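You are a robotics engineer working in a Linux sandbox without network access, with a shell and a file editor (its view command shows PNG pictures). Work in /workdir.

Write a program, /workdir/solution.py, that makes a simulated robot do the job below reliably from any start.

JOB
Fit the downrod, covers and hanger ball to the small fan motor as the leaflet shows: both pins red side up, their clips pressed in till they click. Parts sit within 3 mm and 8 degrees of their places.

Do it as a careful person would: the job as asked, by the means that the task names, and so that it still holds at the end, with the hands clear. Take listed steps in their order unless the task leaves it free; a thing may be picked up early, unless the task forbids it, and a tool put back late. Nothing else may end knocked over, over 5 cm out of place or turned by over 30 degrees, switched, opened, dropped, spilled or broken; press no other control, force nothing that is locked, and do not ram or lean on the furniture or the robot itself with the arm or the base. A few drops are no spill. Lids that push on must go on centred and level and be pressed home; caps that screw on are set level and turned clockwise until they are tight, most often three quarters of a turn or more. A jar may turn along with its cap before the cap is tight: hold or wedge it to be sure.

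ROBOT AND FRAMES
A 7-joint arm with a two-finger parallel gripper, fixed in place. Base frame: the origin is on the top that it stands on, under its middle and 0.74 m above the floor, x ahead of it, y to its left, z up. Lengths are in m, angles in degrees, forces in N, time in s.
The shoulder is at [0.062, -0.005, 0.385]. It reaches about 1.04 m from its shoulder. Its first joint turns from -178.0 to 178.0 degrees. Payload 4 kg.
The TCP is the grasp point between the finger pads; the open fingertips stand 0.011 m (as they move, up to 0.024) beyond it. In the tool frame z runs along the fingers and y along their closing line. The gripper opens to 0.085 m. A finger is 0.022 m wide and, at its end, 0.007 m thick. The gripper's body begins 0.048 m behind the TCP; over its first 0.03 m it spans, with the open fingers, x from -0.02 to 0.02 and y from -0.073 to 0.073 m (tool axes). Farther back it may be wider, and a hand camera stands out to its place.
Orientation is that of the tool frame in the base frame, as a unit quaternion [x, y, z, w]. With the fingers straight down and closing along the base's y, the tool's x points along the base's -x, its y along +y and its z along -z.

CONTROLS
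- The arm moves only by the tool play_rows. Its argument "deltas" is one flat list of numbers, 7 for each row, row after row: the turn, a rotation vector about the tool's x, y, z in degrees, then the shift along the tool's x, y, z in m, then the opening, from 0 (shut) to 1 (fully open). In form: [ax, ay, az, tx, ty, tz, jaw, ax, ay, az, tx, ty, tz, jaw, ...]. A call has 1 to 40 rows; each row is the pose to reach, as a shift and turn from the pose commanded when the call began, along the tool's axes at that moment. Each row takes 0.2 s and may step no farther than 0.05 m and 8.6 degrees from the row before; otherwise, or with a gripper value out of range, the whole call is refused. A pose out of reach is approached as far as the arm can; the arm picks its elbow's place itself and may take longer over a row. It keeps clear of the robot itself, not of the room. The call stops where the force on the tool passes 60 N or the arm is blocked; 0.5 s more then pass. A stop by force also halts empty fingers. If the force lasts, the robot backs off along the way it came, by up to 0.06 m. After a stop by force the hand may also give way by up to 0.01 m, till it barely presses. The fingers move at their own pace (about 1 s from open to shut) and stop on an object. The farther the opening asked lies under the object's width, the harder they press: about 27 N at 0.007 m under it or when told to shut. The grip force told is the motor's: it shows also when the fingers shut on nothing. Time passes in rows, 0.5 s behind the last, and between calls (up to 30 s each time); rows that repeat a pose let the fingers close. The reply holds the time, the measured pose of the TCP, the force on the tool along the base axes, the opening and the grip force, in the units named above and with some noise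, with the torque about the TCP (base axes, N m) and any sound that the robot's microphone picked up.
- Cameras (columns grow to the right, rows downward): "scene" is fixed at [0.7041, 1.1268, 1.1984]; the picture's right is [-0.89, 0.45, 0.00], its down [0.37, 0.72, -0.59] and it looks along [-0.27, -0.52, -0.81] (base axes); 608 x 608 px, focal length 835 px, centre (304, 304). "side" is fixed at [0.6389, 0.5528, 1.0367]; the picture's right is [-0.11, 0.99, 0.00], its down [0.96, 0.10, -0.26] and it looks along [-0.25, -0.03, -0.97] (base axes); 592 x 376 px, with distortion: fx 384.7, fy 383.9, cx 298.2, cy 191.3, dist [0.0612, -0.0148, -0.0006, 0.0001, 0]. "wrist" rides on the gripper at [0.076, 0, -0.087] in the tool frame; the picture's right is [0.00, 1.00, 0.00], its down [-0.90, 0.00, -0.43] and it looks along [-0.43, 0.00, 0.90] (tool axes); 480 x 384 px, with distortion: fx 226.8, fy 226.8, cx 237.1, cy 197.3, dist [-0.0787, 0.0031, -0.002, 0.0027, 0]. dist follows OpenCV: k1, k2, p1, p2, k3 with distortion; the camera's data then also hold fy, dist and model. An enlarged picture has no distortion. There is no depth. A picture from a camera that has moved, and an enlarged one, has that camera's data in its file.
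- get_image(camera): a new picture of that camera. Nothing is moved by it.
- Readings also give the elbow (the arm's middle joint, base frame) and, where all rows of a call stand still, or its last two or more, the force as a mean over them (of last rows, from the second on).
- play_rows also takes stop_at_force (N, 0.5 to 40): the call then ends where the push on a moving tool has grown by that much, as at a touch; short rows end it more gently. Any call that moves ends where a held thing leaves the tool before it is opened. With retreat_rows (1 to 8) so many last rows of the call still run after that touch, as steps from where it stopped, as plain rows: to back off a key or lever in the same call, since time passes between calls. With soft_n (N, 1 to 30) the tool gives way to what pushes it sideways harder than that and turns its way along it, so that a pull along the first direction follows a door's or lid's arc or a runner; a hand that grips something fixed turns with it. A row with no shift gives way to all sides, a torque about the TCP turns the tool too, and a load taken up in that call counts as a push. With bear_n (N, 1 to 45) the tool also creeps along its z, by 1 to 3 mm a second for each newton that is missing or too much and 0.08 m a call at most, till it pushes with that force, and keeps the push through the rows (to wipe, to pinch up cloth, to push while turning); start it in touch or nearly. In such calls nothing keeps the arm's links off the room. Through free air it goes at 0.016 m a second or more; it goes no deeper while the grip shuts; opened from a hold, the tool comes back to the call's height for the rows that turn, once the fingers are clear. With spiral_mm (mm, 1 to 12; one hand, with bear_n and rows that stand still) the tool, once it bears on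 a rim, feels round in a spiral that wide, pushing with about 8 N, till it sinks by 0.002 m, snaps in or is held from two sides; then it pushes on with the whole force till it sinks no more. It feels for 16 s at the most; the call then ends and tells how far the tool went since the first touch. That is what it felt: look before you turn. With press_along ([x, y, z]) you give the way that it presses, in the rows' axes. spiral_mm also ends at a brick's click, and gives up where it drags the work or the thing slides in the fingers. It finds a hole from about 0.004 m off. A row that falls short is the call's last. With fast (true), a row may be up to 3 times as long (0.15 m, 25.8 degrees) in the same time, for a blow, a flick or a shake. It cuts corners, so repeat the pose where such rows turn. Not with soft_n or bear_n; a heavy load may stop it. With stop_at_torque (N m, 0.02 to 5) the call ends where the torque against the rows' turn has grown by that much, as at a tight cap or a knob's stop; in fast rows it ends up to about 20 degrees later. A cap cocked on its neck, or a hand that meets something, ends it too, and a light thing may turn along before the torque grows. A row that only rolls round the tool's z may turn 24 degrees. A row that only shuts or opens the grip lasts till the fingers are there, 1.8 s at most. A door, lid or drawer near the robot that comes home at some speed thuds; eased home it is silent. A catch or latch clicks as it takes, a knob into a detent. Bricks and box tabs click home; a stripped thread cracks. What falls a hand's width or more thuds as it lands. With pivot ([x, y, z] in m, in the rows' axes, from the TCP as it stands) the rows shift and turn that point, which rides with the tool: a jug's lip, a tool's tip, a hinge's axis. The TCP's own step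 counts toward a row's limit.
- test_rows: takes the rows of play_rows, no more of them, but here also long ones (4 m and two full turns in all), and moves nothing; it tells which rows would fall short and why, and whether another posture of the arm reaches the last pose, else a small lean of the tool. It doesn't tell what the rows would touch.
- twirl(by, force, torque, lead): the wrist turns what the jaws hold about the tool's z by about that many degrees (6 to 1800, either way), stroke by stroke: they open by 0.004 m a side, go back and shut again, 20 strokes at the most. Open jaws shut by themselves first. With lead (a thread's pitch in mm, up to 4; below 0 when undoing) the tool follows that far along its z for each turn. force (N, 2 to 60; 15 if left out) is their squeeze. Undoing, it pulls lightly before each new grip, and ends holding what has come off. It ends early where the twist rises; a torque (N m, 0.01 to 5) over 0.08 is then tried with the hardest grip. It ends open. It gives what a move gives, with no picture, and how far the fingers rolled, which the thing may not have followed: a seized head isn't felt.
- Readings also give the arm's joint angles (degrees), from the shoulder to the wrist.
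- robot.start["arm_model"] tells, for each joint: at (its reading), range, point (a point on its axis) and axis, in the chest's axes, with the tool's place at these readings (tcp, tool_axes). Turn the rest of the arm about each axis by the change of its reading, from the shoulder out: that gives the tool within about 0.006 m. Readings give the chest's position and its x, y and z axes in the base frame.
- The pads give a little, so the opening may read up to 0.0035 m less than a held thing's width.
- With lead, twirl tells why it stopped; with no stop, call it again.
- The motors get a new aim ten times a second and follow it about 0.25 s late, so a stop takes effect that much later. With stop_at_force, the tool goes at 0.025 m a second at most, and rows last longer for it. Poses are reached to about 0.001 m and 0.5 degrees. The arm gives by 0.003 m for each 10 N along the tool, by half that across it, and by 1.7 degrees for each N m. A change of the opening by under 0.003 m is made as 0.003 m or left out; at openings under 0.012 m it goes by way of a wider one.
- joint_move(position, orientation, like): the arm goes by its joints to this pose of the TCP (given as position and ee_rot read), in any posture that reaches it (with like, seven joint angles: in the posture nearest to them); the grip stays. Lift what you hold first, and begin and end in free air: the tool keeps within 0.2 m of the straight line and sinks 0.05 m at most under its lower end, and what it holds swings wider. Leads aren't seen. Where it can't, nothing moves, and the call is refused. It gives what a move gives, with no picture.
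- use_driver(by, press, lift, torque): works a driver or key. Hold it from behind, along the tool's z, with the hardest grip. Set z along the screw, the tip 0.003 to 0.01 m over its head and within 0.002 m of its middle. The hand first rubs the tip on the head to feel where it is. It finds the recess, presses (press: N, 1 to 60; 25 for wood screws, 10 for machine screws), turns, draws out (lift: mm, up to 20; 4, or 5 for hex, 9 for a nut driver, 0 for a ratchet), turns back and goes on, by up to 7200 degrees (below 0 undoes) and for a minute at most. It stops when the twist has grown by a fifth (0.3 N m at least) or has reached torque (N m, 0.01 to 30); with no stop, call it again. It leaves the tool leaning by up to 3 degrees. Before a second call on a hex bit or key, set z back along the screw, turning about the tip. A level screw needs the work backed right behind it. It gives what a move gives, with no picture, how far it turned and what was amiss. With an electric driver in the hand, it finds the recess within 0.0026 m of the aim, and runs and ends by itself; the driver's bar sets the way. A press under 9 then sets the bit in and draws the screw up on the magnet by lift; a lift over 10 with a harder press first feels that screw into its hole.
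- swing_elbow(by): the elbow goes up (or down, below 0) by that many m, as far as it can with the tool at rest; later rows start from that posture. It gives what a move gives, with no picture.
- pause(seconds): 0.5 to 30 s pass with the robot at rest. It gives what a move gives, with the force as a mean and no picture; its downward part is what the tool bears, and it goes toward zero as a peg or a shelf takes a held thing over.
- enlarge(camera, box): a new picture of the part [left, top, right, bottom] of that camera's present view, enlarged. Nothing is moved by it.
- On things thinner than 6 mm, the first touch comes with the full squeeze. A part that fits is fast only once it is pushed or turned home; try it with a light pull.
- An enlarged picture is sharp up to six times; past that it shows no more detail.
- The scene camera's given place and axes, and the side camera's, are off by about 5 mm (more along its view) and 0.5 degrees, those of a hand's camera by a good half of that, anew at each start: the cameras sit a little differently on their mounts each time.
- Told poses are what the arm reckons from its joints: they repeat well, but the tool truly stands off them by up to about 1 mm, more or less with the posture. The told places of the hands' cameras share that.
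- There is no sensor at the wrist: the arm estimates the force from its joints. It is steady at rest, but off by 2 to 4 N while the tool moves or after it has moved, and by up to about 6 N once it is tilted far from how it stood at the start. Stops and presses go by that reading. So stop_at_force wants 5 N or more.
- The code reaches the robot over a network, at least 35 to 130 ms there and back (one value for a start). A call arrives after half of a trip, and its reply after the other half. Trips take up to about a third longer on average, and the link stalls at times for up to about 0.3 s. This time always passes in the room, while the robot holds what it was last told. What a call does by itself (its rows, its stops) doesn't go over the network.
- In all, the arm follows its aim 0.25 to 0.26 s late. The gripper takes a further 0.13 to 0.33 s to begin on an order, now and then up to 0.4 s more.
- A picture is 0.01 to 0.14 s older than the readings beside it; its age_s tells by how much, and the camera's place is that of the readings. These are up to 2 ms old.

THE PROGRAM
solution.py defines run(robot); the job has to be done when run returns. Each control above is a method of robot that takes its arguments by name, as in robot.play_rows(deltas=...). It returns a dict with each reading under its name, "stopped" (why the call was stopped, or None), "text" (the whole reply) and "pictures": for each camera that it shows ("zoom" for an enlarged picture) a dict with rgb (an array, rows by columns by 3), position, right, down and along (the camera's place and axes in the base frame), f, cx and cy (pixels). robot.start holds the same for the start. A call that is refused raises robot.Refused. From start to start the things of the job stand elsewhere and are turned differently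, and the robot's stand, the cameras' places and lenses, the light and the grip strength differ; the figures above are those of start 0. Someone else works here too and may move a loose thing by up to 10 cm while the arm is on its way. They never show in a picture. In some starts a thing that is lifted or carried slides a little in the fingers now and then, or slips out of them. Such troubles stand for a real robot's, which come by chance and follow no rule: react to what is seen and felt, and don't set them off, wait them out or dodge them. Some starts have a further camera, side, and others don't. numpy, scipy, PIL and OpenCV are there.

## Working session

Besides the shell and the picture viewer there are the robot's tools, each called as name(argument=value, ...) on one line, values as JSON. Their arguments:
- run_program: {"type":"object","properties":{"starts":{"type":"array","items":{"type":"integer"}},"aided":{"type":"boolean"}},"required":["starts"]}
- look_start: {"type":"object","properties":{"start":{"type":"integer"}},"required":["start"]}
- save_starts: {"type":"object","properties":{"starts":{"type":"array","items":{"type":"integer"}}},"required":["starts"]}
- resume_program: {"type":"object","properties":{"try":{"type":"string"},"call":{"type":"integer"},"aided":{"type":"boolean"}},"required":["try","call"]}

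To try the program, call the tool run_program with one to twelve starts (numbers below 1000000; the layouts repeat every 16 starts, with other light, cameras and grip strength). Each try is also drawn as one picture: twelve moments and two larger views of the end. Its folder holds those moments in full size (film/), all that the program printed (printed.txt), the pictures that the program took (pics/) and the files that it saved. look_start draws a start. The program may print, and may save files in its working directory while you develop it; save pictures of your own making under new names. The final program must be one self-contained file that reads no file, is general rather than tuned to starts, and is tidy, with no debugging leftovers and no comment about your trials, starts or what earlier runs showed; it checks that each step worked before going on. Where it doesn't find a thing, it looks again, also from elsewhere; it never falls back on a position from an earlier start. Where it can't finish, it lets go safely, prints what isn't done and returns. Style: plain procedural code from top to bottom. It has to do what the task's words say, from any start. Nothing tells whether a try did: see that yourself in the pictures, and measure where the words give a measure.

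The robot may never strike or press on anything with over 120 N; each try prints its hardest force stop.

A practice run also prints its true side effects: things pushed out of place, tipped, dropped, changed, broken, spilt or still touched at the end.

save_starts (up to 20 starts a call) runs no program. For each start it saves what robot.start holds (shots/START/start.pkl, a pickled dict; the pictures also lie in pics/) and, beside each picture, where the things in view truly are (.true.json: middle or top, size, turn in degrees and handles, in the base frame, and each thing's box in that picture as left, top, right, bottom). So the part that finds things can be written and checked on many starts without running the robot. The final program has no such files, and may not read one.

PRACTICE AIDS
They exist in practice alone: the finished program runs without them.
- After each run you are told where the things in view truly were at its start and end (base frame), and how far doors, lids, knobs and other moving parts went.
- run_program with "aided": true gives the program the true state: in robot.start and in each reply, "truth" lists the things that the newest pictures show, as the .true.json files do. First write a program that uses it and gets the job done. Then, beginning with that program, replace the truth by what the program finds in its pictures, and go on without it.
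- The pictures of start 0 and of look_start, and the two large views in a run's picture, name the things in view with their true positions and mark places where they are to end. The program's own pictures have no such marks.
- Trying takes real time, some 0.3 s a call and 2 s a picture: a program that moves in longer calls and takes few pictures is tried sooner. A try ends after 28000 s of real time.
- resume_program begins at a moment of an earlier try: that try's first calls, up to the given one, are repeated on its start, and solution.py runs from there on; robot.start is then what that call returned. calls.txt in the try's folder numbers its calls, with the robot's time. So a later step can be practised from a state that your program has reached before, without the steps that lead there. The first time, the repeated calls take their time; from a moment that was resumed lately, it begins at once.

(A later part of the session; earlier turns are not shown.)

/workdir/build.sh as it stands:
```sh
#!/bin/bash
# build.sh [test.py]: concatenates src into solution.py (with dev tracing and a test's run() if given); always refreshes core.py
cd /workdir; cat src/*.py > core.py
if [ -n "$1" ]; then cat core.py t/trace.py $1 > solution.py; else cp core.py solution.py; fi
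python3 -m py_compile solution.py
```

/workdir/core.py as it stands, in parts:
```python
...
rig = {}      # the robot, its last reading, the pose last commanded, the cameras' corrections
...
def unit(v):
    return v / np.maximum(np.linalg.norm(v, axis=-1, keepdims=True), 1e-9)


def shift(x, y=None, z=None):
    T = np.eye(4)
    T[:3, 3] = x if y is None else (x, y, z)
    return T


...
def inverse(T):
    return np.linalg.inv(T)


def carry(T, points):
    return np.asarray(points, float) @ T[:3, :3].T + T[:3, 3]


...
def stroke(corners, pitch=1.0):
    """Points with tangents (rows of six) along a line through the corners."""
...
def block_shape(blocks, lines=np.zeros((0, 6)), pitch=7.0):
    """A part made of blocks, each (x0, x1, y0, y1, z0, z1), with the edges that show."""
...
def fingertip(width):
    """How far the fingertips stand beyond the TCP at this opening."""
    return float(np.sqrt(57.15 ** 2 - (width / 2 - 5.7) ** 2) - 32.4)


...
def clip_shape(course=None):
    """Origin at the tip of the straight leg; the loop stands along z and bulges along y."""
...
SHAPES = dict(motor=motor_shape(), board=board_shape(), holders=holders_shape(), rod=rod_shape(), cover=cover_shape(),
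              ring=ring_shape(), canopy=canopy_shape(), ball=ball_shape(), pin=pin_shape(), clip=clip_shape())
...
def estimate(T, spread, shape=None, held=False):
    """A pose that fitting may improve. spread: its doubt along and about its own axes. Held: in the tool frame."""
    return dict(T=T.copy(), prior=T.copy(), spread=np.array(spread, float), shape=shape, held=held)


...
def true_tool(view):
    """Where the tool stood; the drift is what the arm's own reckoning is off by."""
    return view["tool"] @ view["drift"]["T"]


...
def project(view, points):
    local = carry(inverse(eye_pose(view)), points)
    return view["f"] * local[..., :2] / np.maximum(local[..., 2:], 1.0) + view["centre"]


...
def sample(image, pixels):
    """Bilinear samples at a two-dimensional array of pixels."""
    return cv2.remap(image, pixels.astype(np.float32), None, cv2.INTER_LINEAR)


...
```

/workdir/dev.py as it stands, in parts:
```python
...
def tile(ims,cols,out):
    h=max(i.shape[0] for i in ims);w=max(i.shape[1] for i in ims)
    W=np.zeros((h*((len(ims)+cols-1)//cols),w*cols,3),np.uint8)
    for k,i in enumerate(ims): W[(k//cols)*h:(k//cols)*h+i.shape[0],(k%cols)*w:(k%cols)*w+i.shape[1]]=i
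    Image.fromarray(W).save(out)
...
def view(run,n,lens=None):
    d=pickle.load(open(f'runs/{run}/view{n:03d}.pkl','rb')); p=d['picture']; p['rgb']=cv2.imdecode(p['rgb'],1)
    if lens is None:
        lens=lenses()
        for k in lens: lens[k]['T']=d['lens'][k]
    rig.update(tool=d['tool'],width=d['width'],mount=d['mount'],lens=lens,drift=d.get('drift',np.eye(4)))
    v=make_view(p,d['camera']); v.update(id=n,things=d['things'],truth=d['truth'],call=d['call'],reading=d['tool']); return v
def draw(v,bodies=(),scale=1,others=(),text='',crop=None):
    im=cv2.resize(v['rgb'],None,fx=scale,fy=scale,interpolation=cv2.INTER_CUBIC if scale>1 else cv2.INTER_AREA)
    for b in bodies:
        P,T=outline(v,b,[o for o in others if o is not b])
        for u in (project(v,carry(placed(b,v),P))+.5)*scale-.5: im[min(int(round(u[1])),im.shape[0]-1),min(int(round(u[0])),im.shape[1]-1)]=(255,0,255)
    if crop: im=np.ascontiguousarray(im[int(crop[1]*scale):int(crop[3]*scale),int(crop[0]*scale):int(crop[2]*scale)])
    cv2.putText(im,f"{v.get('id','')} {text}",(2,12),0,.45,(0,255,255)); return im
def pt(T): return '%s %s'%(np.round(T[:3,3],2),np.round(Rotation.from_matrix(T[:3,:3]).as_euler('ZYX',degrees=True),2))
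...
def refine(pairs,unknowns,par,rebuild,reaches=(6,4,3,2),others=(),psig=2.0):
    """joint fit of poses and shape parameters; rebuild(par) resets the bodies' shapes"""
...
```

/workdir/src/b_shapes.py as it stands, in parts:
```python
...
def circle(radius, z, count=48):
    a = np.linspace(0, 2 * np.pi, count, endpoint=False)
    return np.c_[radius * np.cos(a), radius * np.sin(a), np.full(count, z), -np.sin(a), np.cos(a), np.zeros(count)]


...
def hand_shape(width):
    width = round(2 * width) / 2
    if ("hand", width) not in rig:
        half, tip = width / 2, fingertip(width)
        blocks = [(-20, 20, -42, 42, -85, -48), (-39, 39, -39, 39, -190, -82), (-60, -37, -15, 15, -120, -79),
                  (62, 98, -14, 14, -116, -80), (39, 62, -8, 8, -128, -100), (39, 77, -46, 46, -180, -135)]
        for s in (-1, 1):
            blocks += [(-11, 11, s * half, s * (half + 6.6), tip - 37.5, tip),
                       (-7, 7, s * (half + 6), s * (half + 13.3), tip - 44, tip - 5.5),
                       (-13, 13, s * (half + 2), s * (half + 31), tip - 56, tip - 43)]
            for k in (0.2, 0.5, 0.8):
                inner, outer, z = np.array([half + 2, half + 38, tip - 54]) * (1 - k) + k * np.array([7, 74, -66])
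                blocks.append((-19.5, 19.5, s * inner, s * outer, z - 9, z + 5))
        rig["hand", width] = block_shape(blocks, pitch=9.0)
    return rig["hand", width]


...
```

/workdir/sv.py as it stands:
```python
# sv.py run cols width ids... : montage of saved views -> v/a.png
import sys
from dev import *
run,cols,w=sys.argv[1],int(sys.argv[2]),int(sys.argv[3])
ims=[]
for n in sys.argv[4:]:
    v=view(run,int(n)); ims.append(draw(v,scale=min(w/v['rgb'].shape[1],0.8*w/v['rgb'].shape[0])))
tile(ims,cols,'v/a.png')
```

```bash
cd /workdir && python3 - <<'EOF'
import os,glob,numpy as np
for run in ('009_start6','010_start6'):
    f=sorted(glob.glob(f'runs/{run}/view*.pkl')); t=np.array([os.path.getmtime(x) for x in f])
    print(run,np.round(np.diff(t)).astype(int).tolist())
EOF
nproc; uptime; ps aux --sort=-%cpu | head -5 | cut -c1-150; ls runs/010_start6 | grep -v view; ls runs/010_start6/pics | wc -l; rm -f v/a.png; python3 sv.py 010_start6 3 600 57 58 63 64 75 76 && echo ok
```

```text
009_start6 [5, 5, 4, 3, 5, 10, 1, 13, 1, 9, 1, 16, 1, 6, 1, 27, 1, 11, 1, 16, 1]
010_start6 [1, 41, 1, 19, 1, 14, 1, 18, 1, 23, 1, 29, 1, 22, 2, 15, 1, 48, 1, 11, 1, 67, 2, 21, 1, 35, 1, 24, 1, 47, 1, 26, 2, 20, 1, 35, 1, 16, 1, 12, 1, 12, 1, 17, 1, 20, 2, 22, 2, 26, 2, 27, 2, 29, 2, 28, 1, 35, 1, 18, 2, 14, 1, 69, 2, 16, 1, 18, 1, 74, 1, 19, 1, 81, 1, 26, 2, 15, 1, 68, 1, 23, 1, 62, 1, 29, 2, 15, 1, 10, 1, 28, 1, 69, 1, 27, 2, 16, 1, 18, 1, 25, 1, 54, 1, 26, 2, 12, 1, 10, 1, 20, 1]
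2
 19:12:36 up  1:16,  0 users,  load average: 0.03, 0.02, 0.07
USER       PID %CPU %MEM    VSZ   RSS TTY      STAT START   TIME COMMAND
root         1  0.3  0.3  65084 12968 ?        S<Ll 17:56   0:14 /process_api --firecracker-init --addr 0.0.0.0:2024 --max-ws-buffer-size 32768 --bloc
root       666  0.0  0.0   5556  1056 ?        Sl   17:56   0:00 line_io_tools/binary_backend --uid 1000 --gid 1000 --startup-timeout 60 --env {"AWS_C
root      1359  0.0  0.0      0     0 ?        I    18:28   0:00 [kworker/1:0-virtio_vsock]
calls.txt
film
film.png
log.txt
pics
printed.txt
solution.py
state122.pkl
state155.pkl
state197.pkl
state241.pkl
230
ok
```

View /workdir/v/a.png

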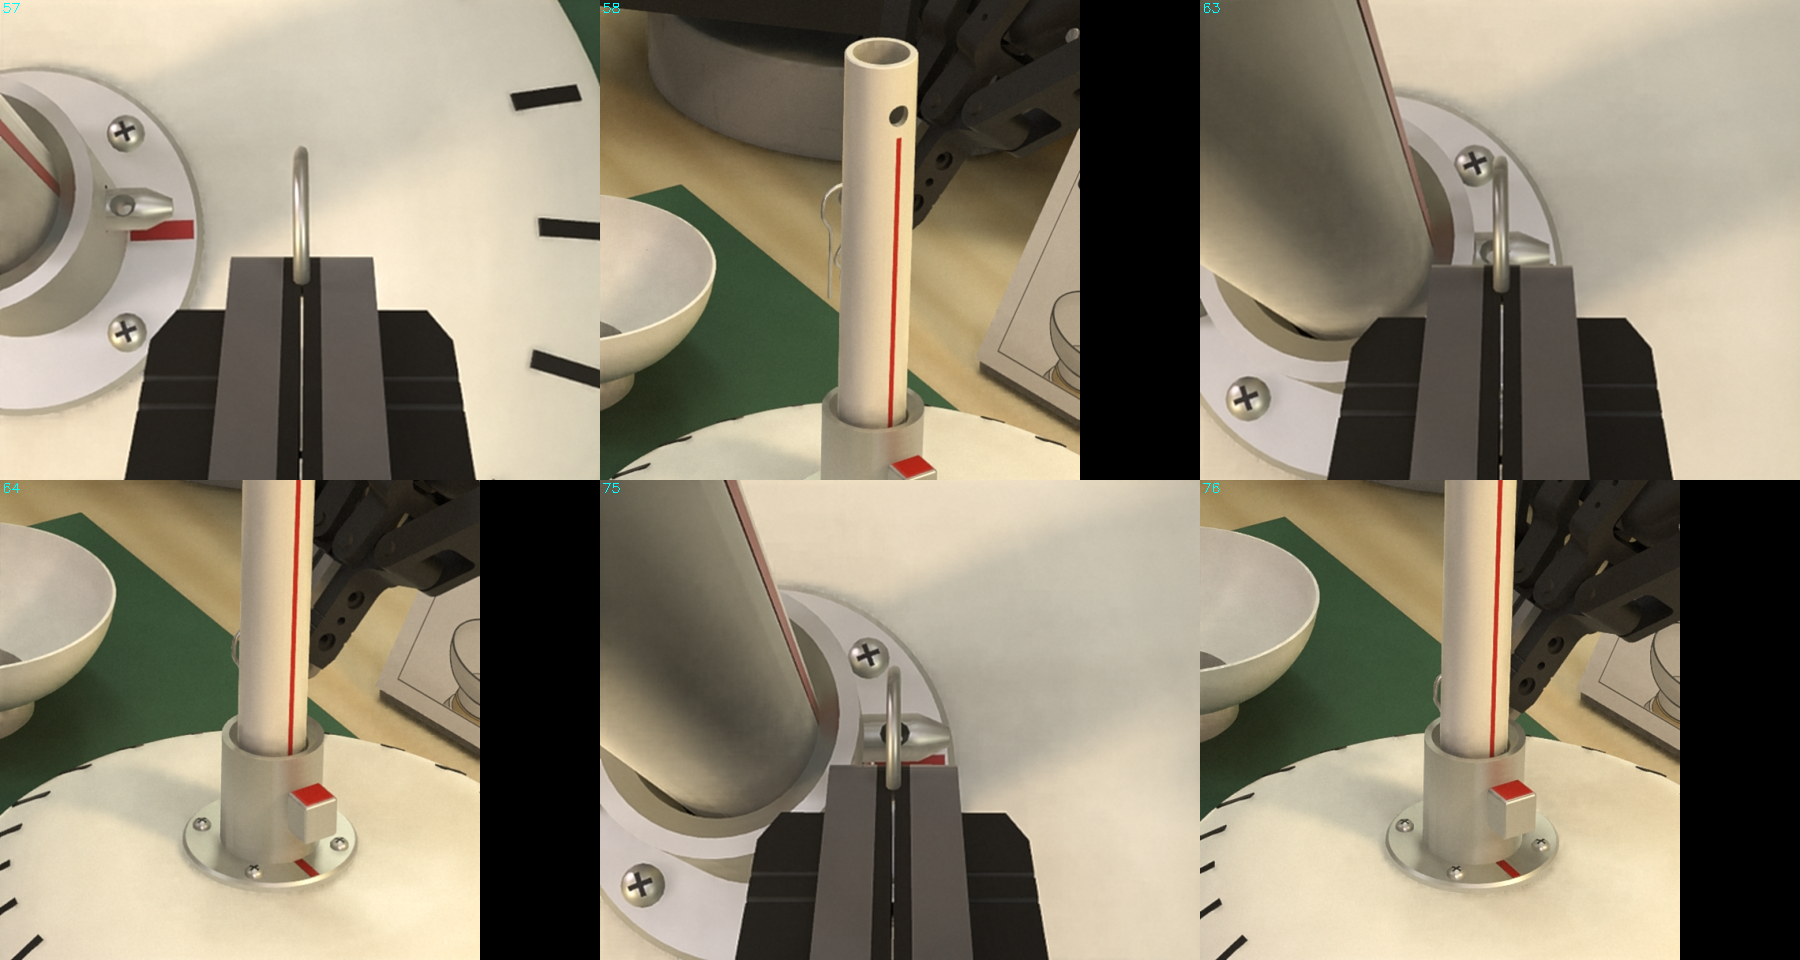

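```bash
cd /workdir && grep -A3 "#99 \|#105 \|#109 \|#114 " runs/010_start6/log.txt | grep view; cat > t/dbg2.py <<'EOF'
from dev import *
ims=[]
for n in (39,40,41,42,45,46):
    v=view('010_start6',n); t=view('010_start6',39)['things']['pin 2']; v=view('010_start6',n)
    b=estimate(t[0],[1]*6,SHAPES['pin'],True); m=estimate(v['things']['motor'][0],[1]*6,SHAPES['motor'])
    ims.append(draw(v,[b,m],others=[b,m],scale=1.25 if v['camera']=='wrist' else 1,crop=None if v['camera']=='wrist' else (0,64,600,544)))
tile(ims,3,'v/a.png')
EOF
rm -f v/a.png; python3 -m t.dbg2 && echo ok
```

```text
   view 37 wrist
   view 39 wrist
   view 41 wrist
   view 43 wrist
ok
```

View /workdir/v/a.png

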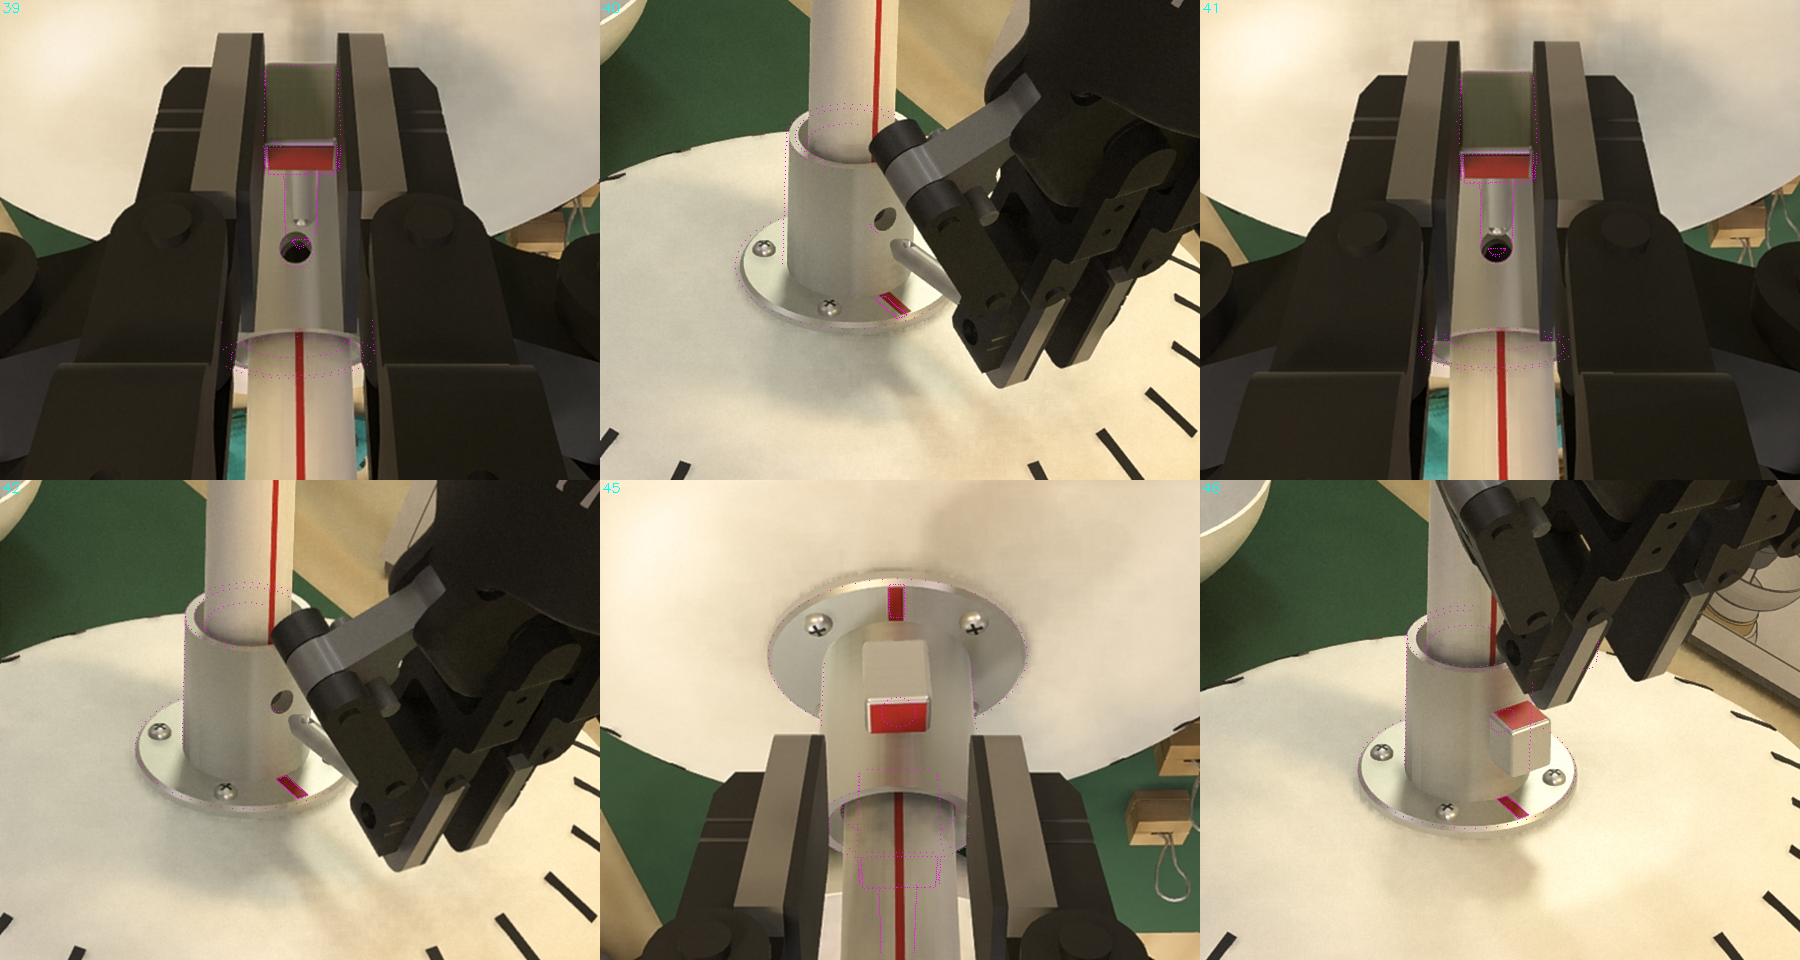

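```bash
cd /workdir && cat > t/dbg2.py <<'EOF'
from dev import *
def hand2(width):
    half, tip = width / 2, fingertip(width)
    blocks = [(-20, 20, -24, 24, -85, -48), (-37, 37, -37, 37, -190, -86), (-60, -37, -15, 15, -120, -79),
              (62, 98, -14, 14, -116, -80), (39, 62, -8, 8, -128, -100), (39, 77, -46, 46, -180, -135)]
    for s in (-1, 1):
        blocks += [(-11, 11, s * half, s * (half + 6.6), tip - 37.5, tip),
                   (-7, 7, s * (half + 6), s * (half + 13.3), tip - 44, tip - 5.5),
                   (-13, 13, s * (half + 2), s * (half + 31), tip - 56, tip - 43)]
        for k in (0.2, 0.5, 0.8):
            inner, outer, z = np.array([half + 2, half + 38, tip - 54]) * (1 - k) + k * np.array([7, 74, -66])
            blocks.append((-19.5, 19.5, s * inner, s * (inner+12), z - 9, z + 5))
            blocks.append((-8, 8, s * (outer-12), s * outer, z - 9, z + 5))
    L=[]
    for b in blocks:
        c=np.array([(x,y,z) for x in b[0:2] for y in b[2:4] for z in b[4:6]])
        L+=[stroke([c[i],c[i+k]],0.5) for k in (1,2,4) for i in range(8) if not i&k]
    return block_shape(blocks,np.vstack(L))
ims=[]
for n in (40,46,84,86,88,92):
    v=view('010_start6',n); h=hand2(v['width']); rig['hand',round(2*v['width'])/2]=h
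    ims.append(draw(v,[estimate(np.eye(4),[1]*6,h,True)],text='w%.0f'%v['width']))
tile(ims,3,'v/a.png')
EOF
rm -f v/a.png; python3 -m t.dbg2 && echo ok
```

```text
ok
```

View /workdir/v/a.png

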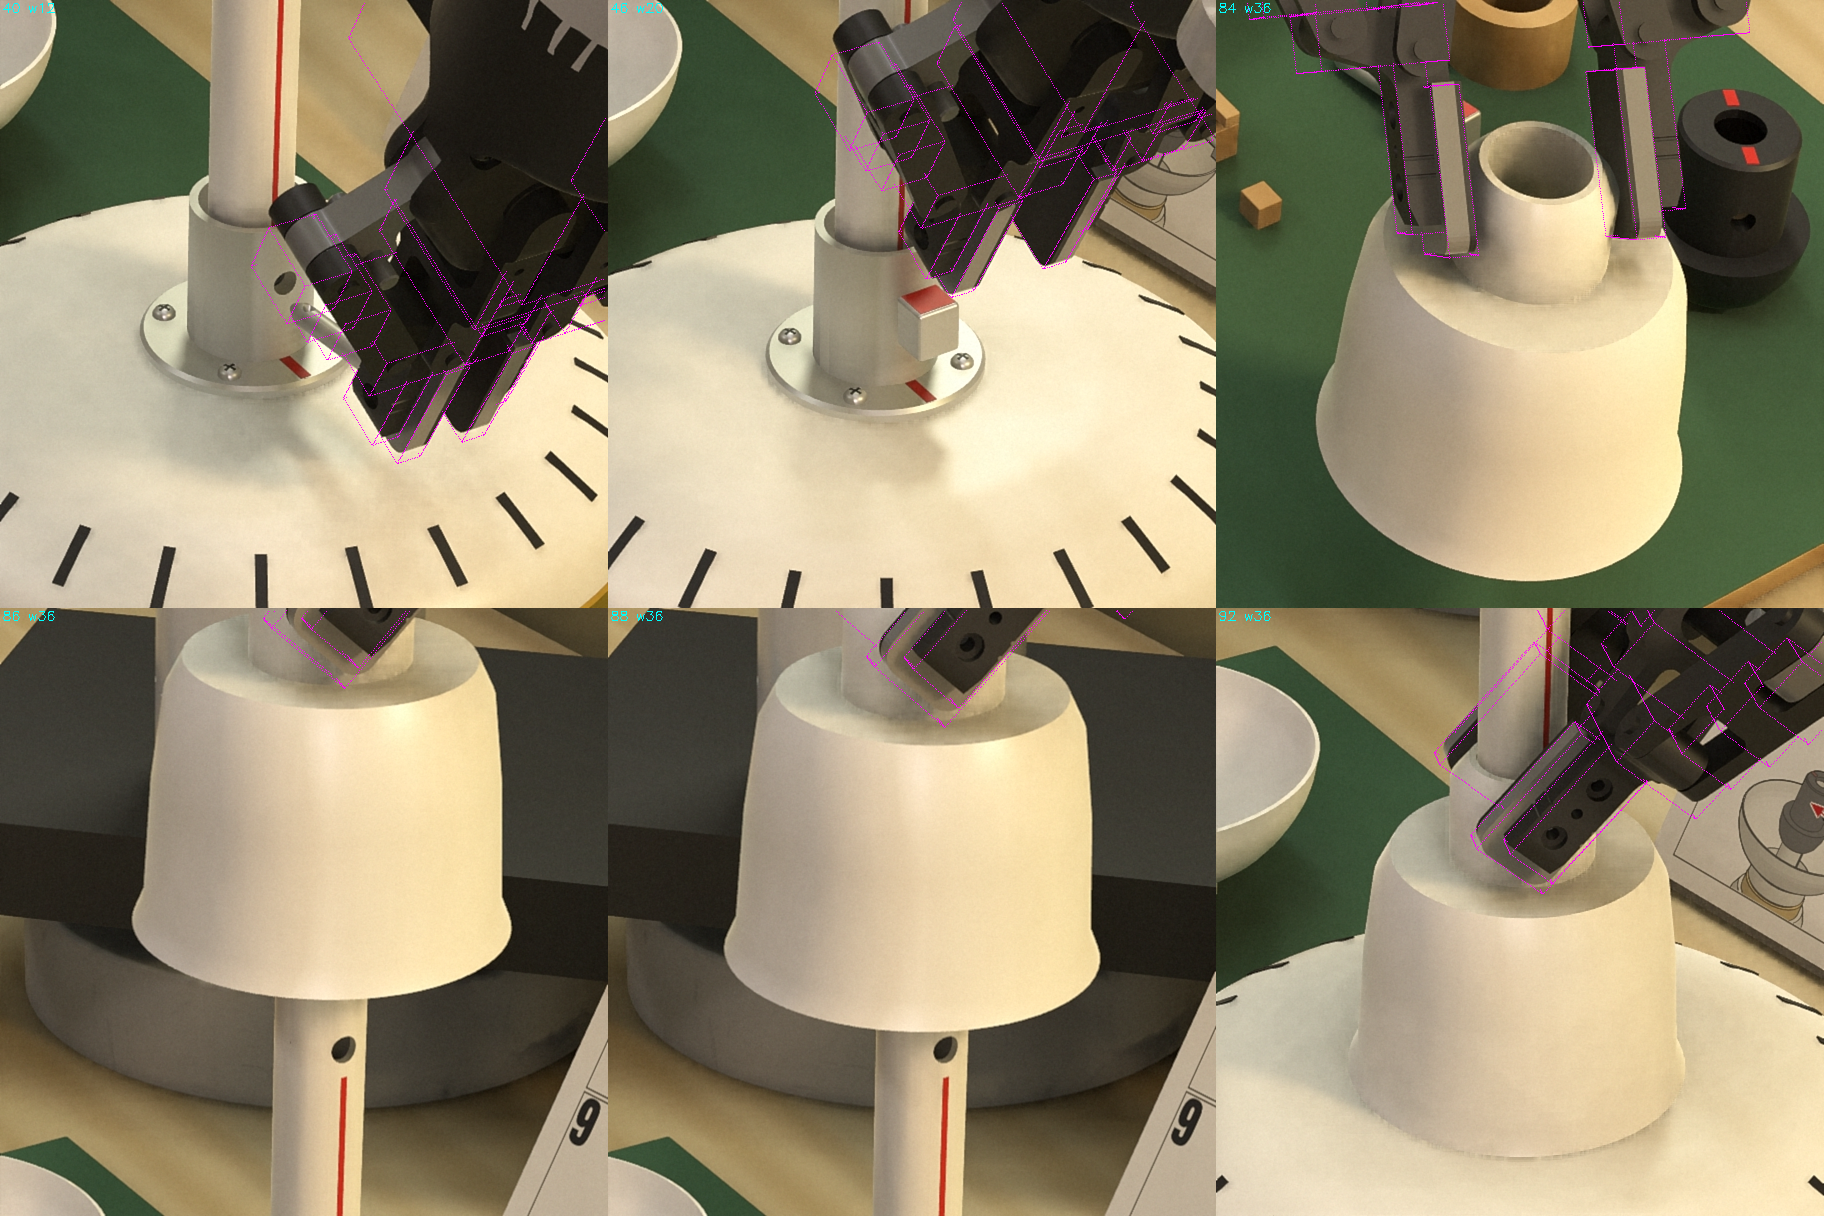

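```bash
cd /workdir
python3 - <<'EOF'
s=open('/workdir/src/b_shapes.py').read()
old=s[s.index("            for k in (0.2, 0.5, 0.8):"):s.index('        rig["hand", width] = block_shape')]
s=s.replace(old,'''            for k in (0.2, 0.5, 0.8):
                inner, outer, z = np.array([half + 4, half + 33, tip - 54]) * (1 - k) + k * np.array([7, 57 + 0.4 * half, -66])
                blocks += [(-19.5, 19.5, s * inner, s * (inner + 20), z - 9, z + 5), (-11, 11, s * inner, s * outer, z - 9, z + 5)]
''')
open('/workdir/src/b_shapes.py','w').write(s)
EOF
./build.sh; cat > t/dbg2.py <<'EOF'
from dev import *
ims=[]
for n,k in ((49,51),(50,51),(54,55),(56,57),(58,59),(78,79)):
    t=view('010_start6',k)['things']['clip 1']; v=view('010_start6',n)
    T=true_tool(v)@t[0] if t[1] else t[0]
    ys,zs=np.meshgrid(np.arange(-10,16,.07),np.arange(46,-6,-.07))
    im=sample(v['rgb'],project(v,carry(T,np.dstack([0*ys,ys,zs])))).copy()
    for y in range(-10,16,5): im[::6,int((y+10)/.07)]=(0,255,255)
    for z in range(-5,46,5): im[int((46-z)/.07),::6]=(0,255,255)
    for p in SHAPES['clip']['wire']: cv2.circle(im,(int((p[1]+10)/.07),int((46-p[2])/.07)),1,(255,0,255))
    ims.append(im)
tile(ims,6,'v/a.png')
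EOF
rm -f v/a.png; python3 -m t.dbg2 && echo ok
```

```text
ok
```

View /workdir/v/a.png

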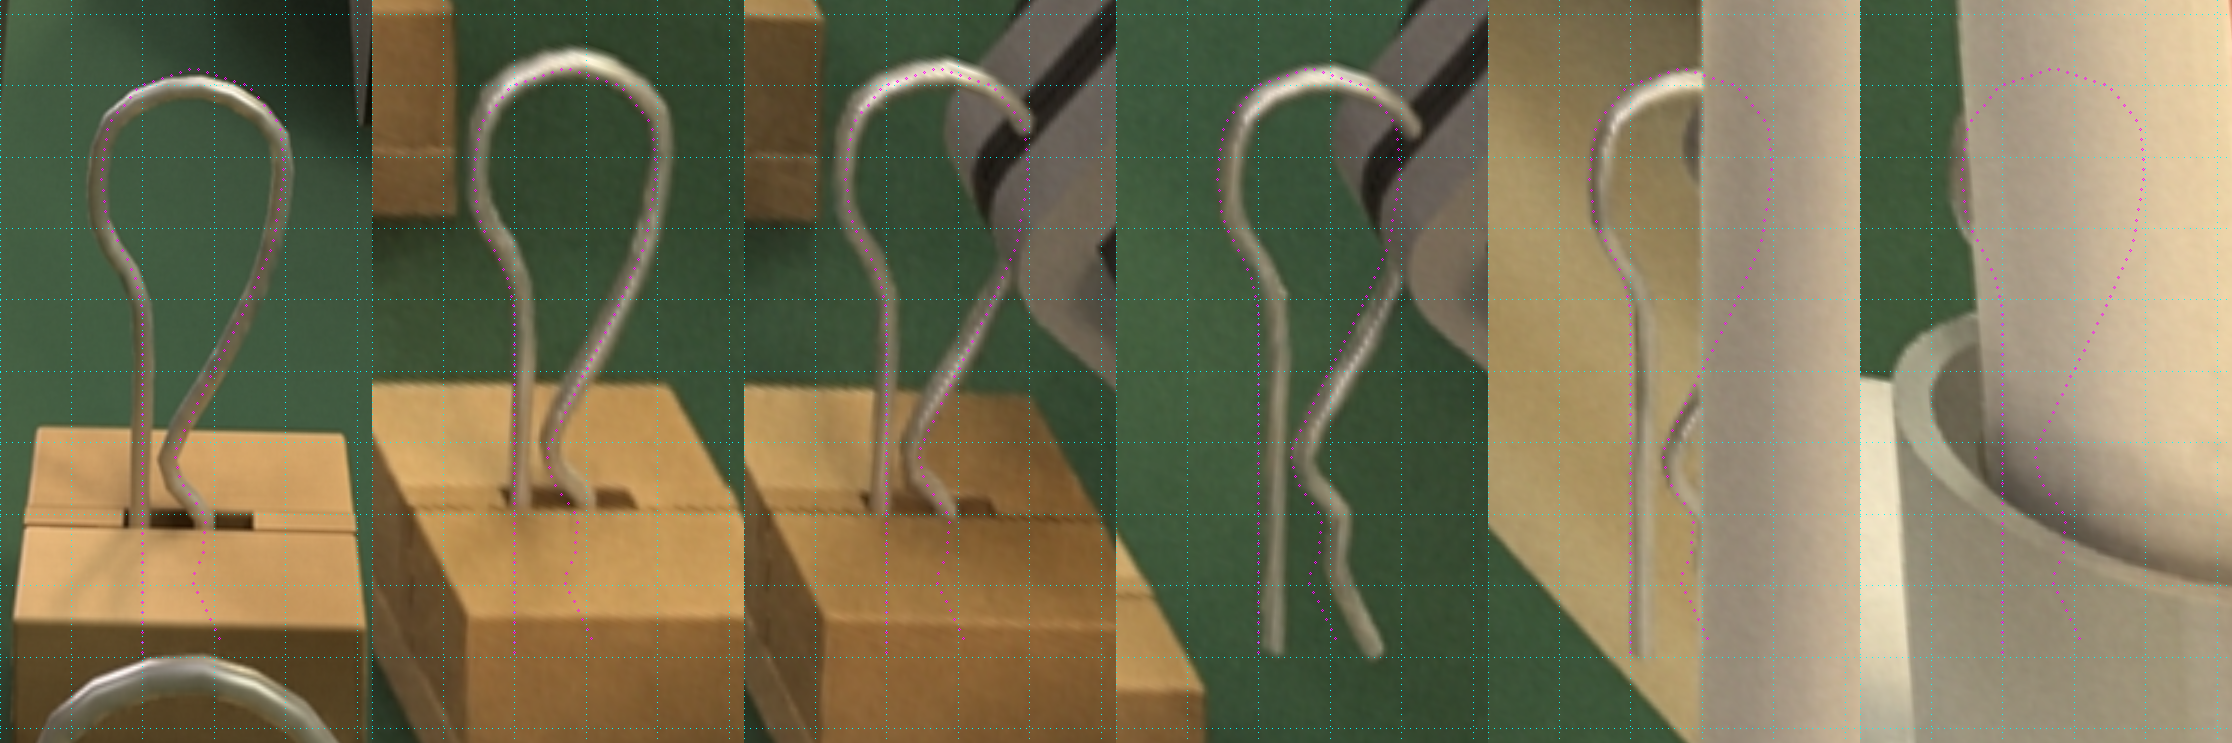

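```bash
cd /workdir && cat > t/fit4.py <<'EOF'
from dev import *
base=np.array([(0,0),(0,24.3),(-1.1,27.6),(-2.7,30.3),(-3.2,33.8),(-2.5,37.3),(0,39.7),(3.6,40.6),(7,39.7),(9.6,37),(10,34),(8.9,29.3),(7,23.9),(1.9,14.3),(2.4,12.9),(4.4,10),(4.15,6.5),(7.3,0.1)])
tan=unit(np.gradient(base,axis=0)); nor=tan[:,::-1]*[1,-1]
par={f'n{i}':0. for i in range(2,len(base))}
def course(par): return [tuple(base[i]+par.get(f'n{i}',0)*nor[i]) for i in range(len(base))]
pairs=[];unk=[]
blk=estimate(np.eye(4),[1]*6,SHAPES['holders'])
for n,k,dy in ((49,51,0),(50,51,0),(52,53,0),(54,55,0),(56,57,1.1),(58,59,.7)):
    t=view('010_start6',k)['things']['clip 1']; v=view('010_start6',n); blk['T']=v['things']['motor'][0]
    T=true_tool(v)@t[0] if t[1] else t[0]
    b=estimate(T@shift(0,dy,0),[.3,1,1,2,.3,.3],SHAPES['clip']); pairs.append((v,b)); unk.append(b)
def rebuild(par):
    s=clip_shape(course(par))
    for v,b in pairs: b['shape']=s
rod=estimate(v['things']['rod'][0],[1]*6,SHAPES['rod'])
refine(pairs,unk,par,rebuild,reaches=(4,3,2.5),others=[blk,rod],psig=.5)
print([(round(float(y),1),round(float(z),1)) for y,z in course(par)])
ims=[]
for v,b in pairs:
    print(pt(inverse(blk['T'])@b['T']))
    ys,zs=np.meshgrid(np.arange(-8,14,.08),np.arange(45,-3,-.08))
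    im=sample(v['rgb'],project(v,carry(b['T'],np.dstack([0*ys,ys,zs])))).copy()
    for p in b['shape']['wire']: cv2.circle(im,(int((p[1]+8)/.08),int((45-p[2])/.08)),1,(255,0,255))
    ims.append(im)
tile(ims,6,'v/a.png')
EOF
rm -f v/a.png; python3 -m t.fit4 && echo ok
```

```text
{'n2': -0.25, 'n3': -0.44, 'n4': -0.22, 'n5': -0.35, 'n6': -0.03, 'n7': 0.14, 'n8': 0.32, 'n9': 0.31, 'n10': 0.31, 'n11': 0.06, 'n12': 0.14, 'n13': 0.16, 'n14': 0.26, 'n15': -0.14, 'n16': -0.0, 'n17': 0.15} [0.92 0.68 0.17 0.94 0.95 0.81]
[(0.0, 0.0), (0.0, 24.3), (-1.3, 27.5), (-3.1, 30.2), (-3.4, 33.8), (-2.8, 37.5), (-0.0, 39.7), (3.6, 40.5), (6.8, 39.4), (9.3, 36.9), (9.7, 34.0), (8.8, 29.3), (6.9, 24.0), (1.8, 14.4), (2.2, 12.8), (4.5, 10.0), (4.2, 6.5), (7.2, 0.0)]
[-146.18 -114.62   13.57] [-1.42  2.32 -0.53]
[-146.24 -114.44   13.83] [-1.39  2.49 -0.77]
[-146.61 -114.36   58.77] [-1.48  2.58 -1.09]
[-145.65 -114.42   14.09] [-0.25  1.53 -0.5 ]
[-146.08 -113.81   59.15] [ 0.52  1.46 -0.75]
[-43.4   10.45 136.77] [-1.29  0.55 -0.02]
ok
```

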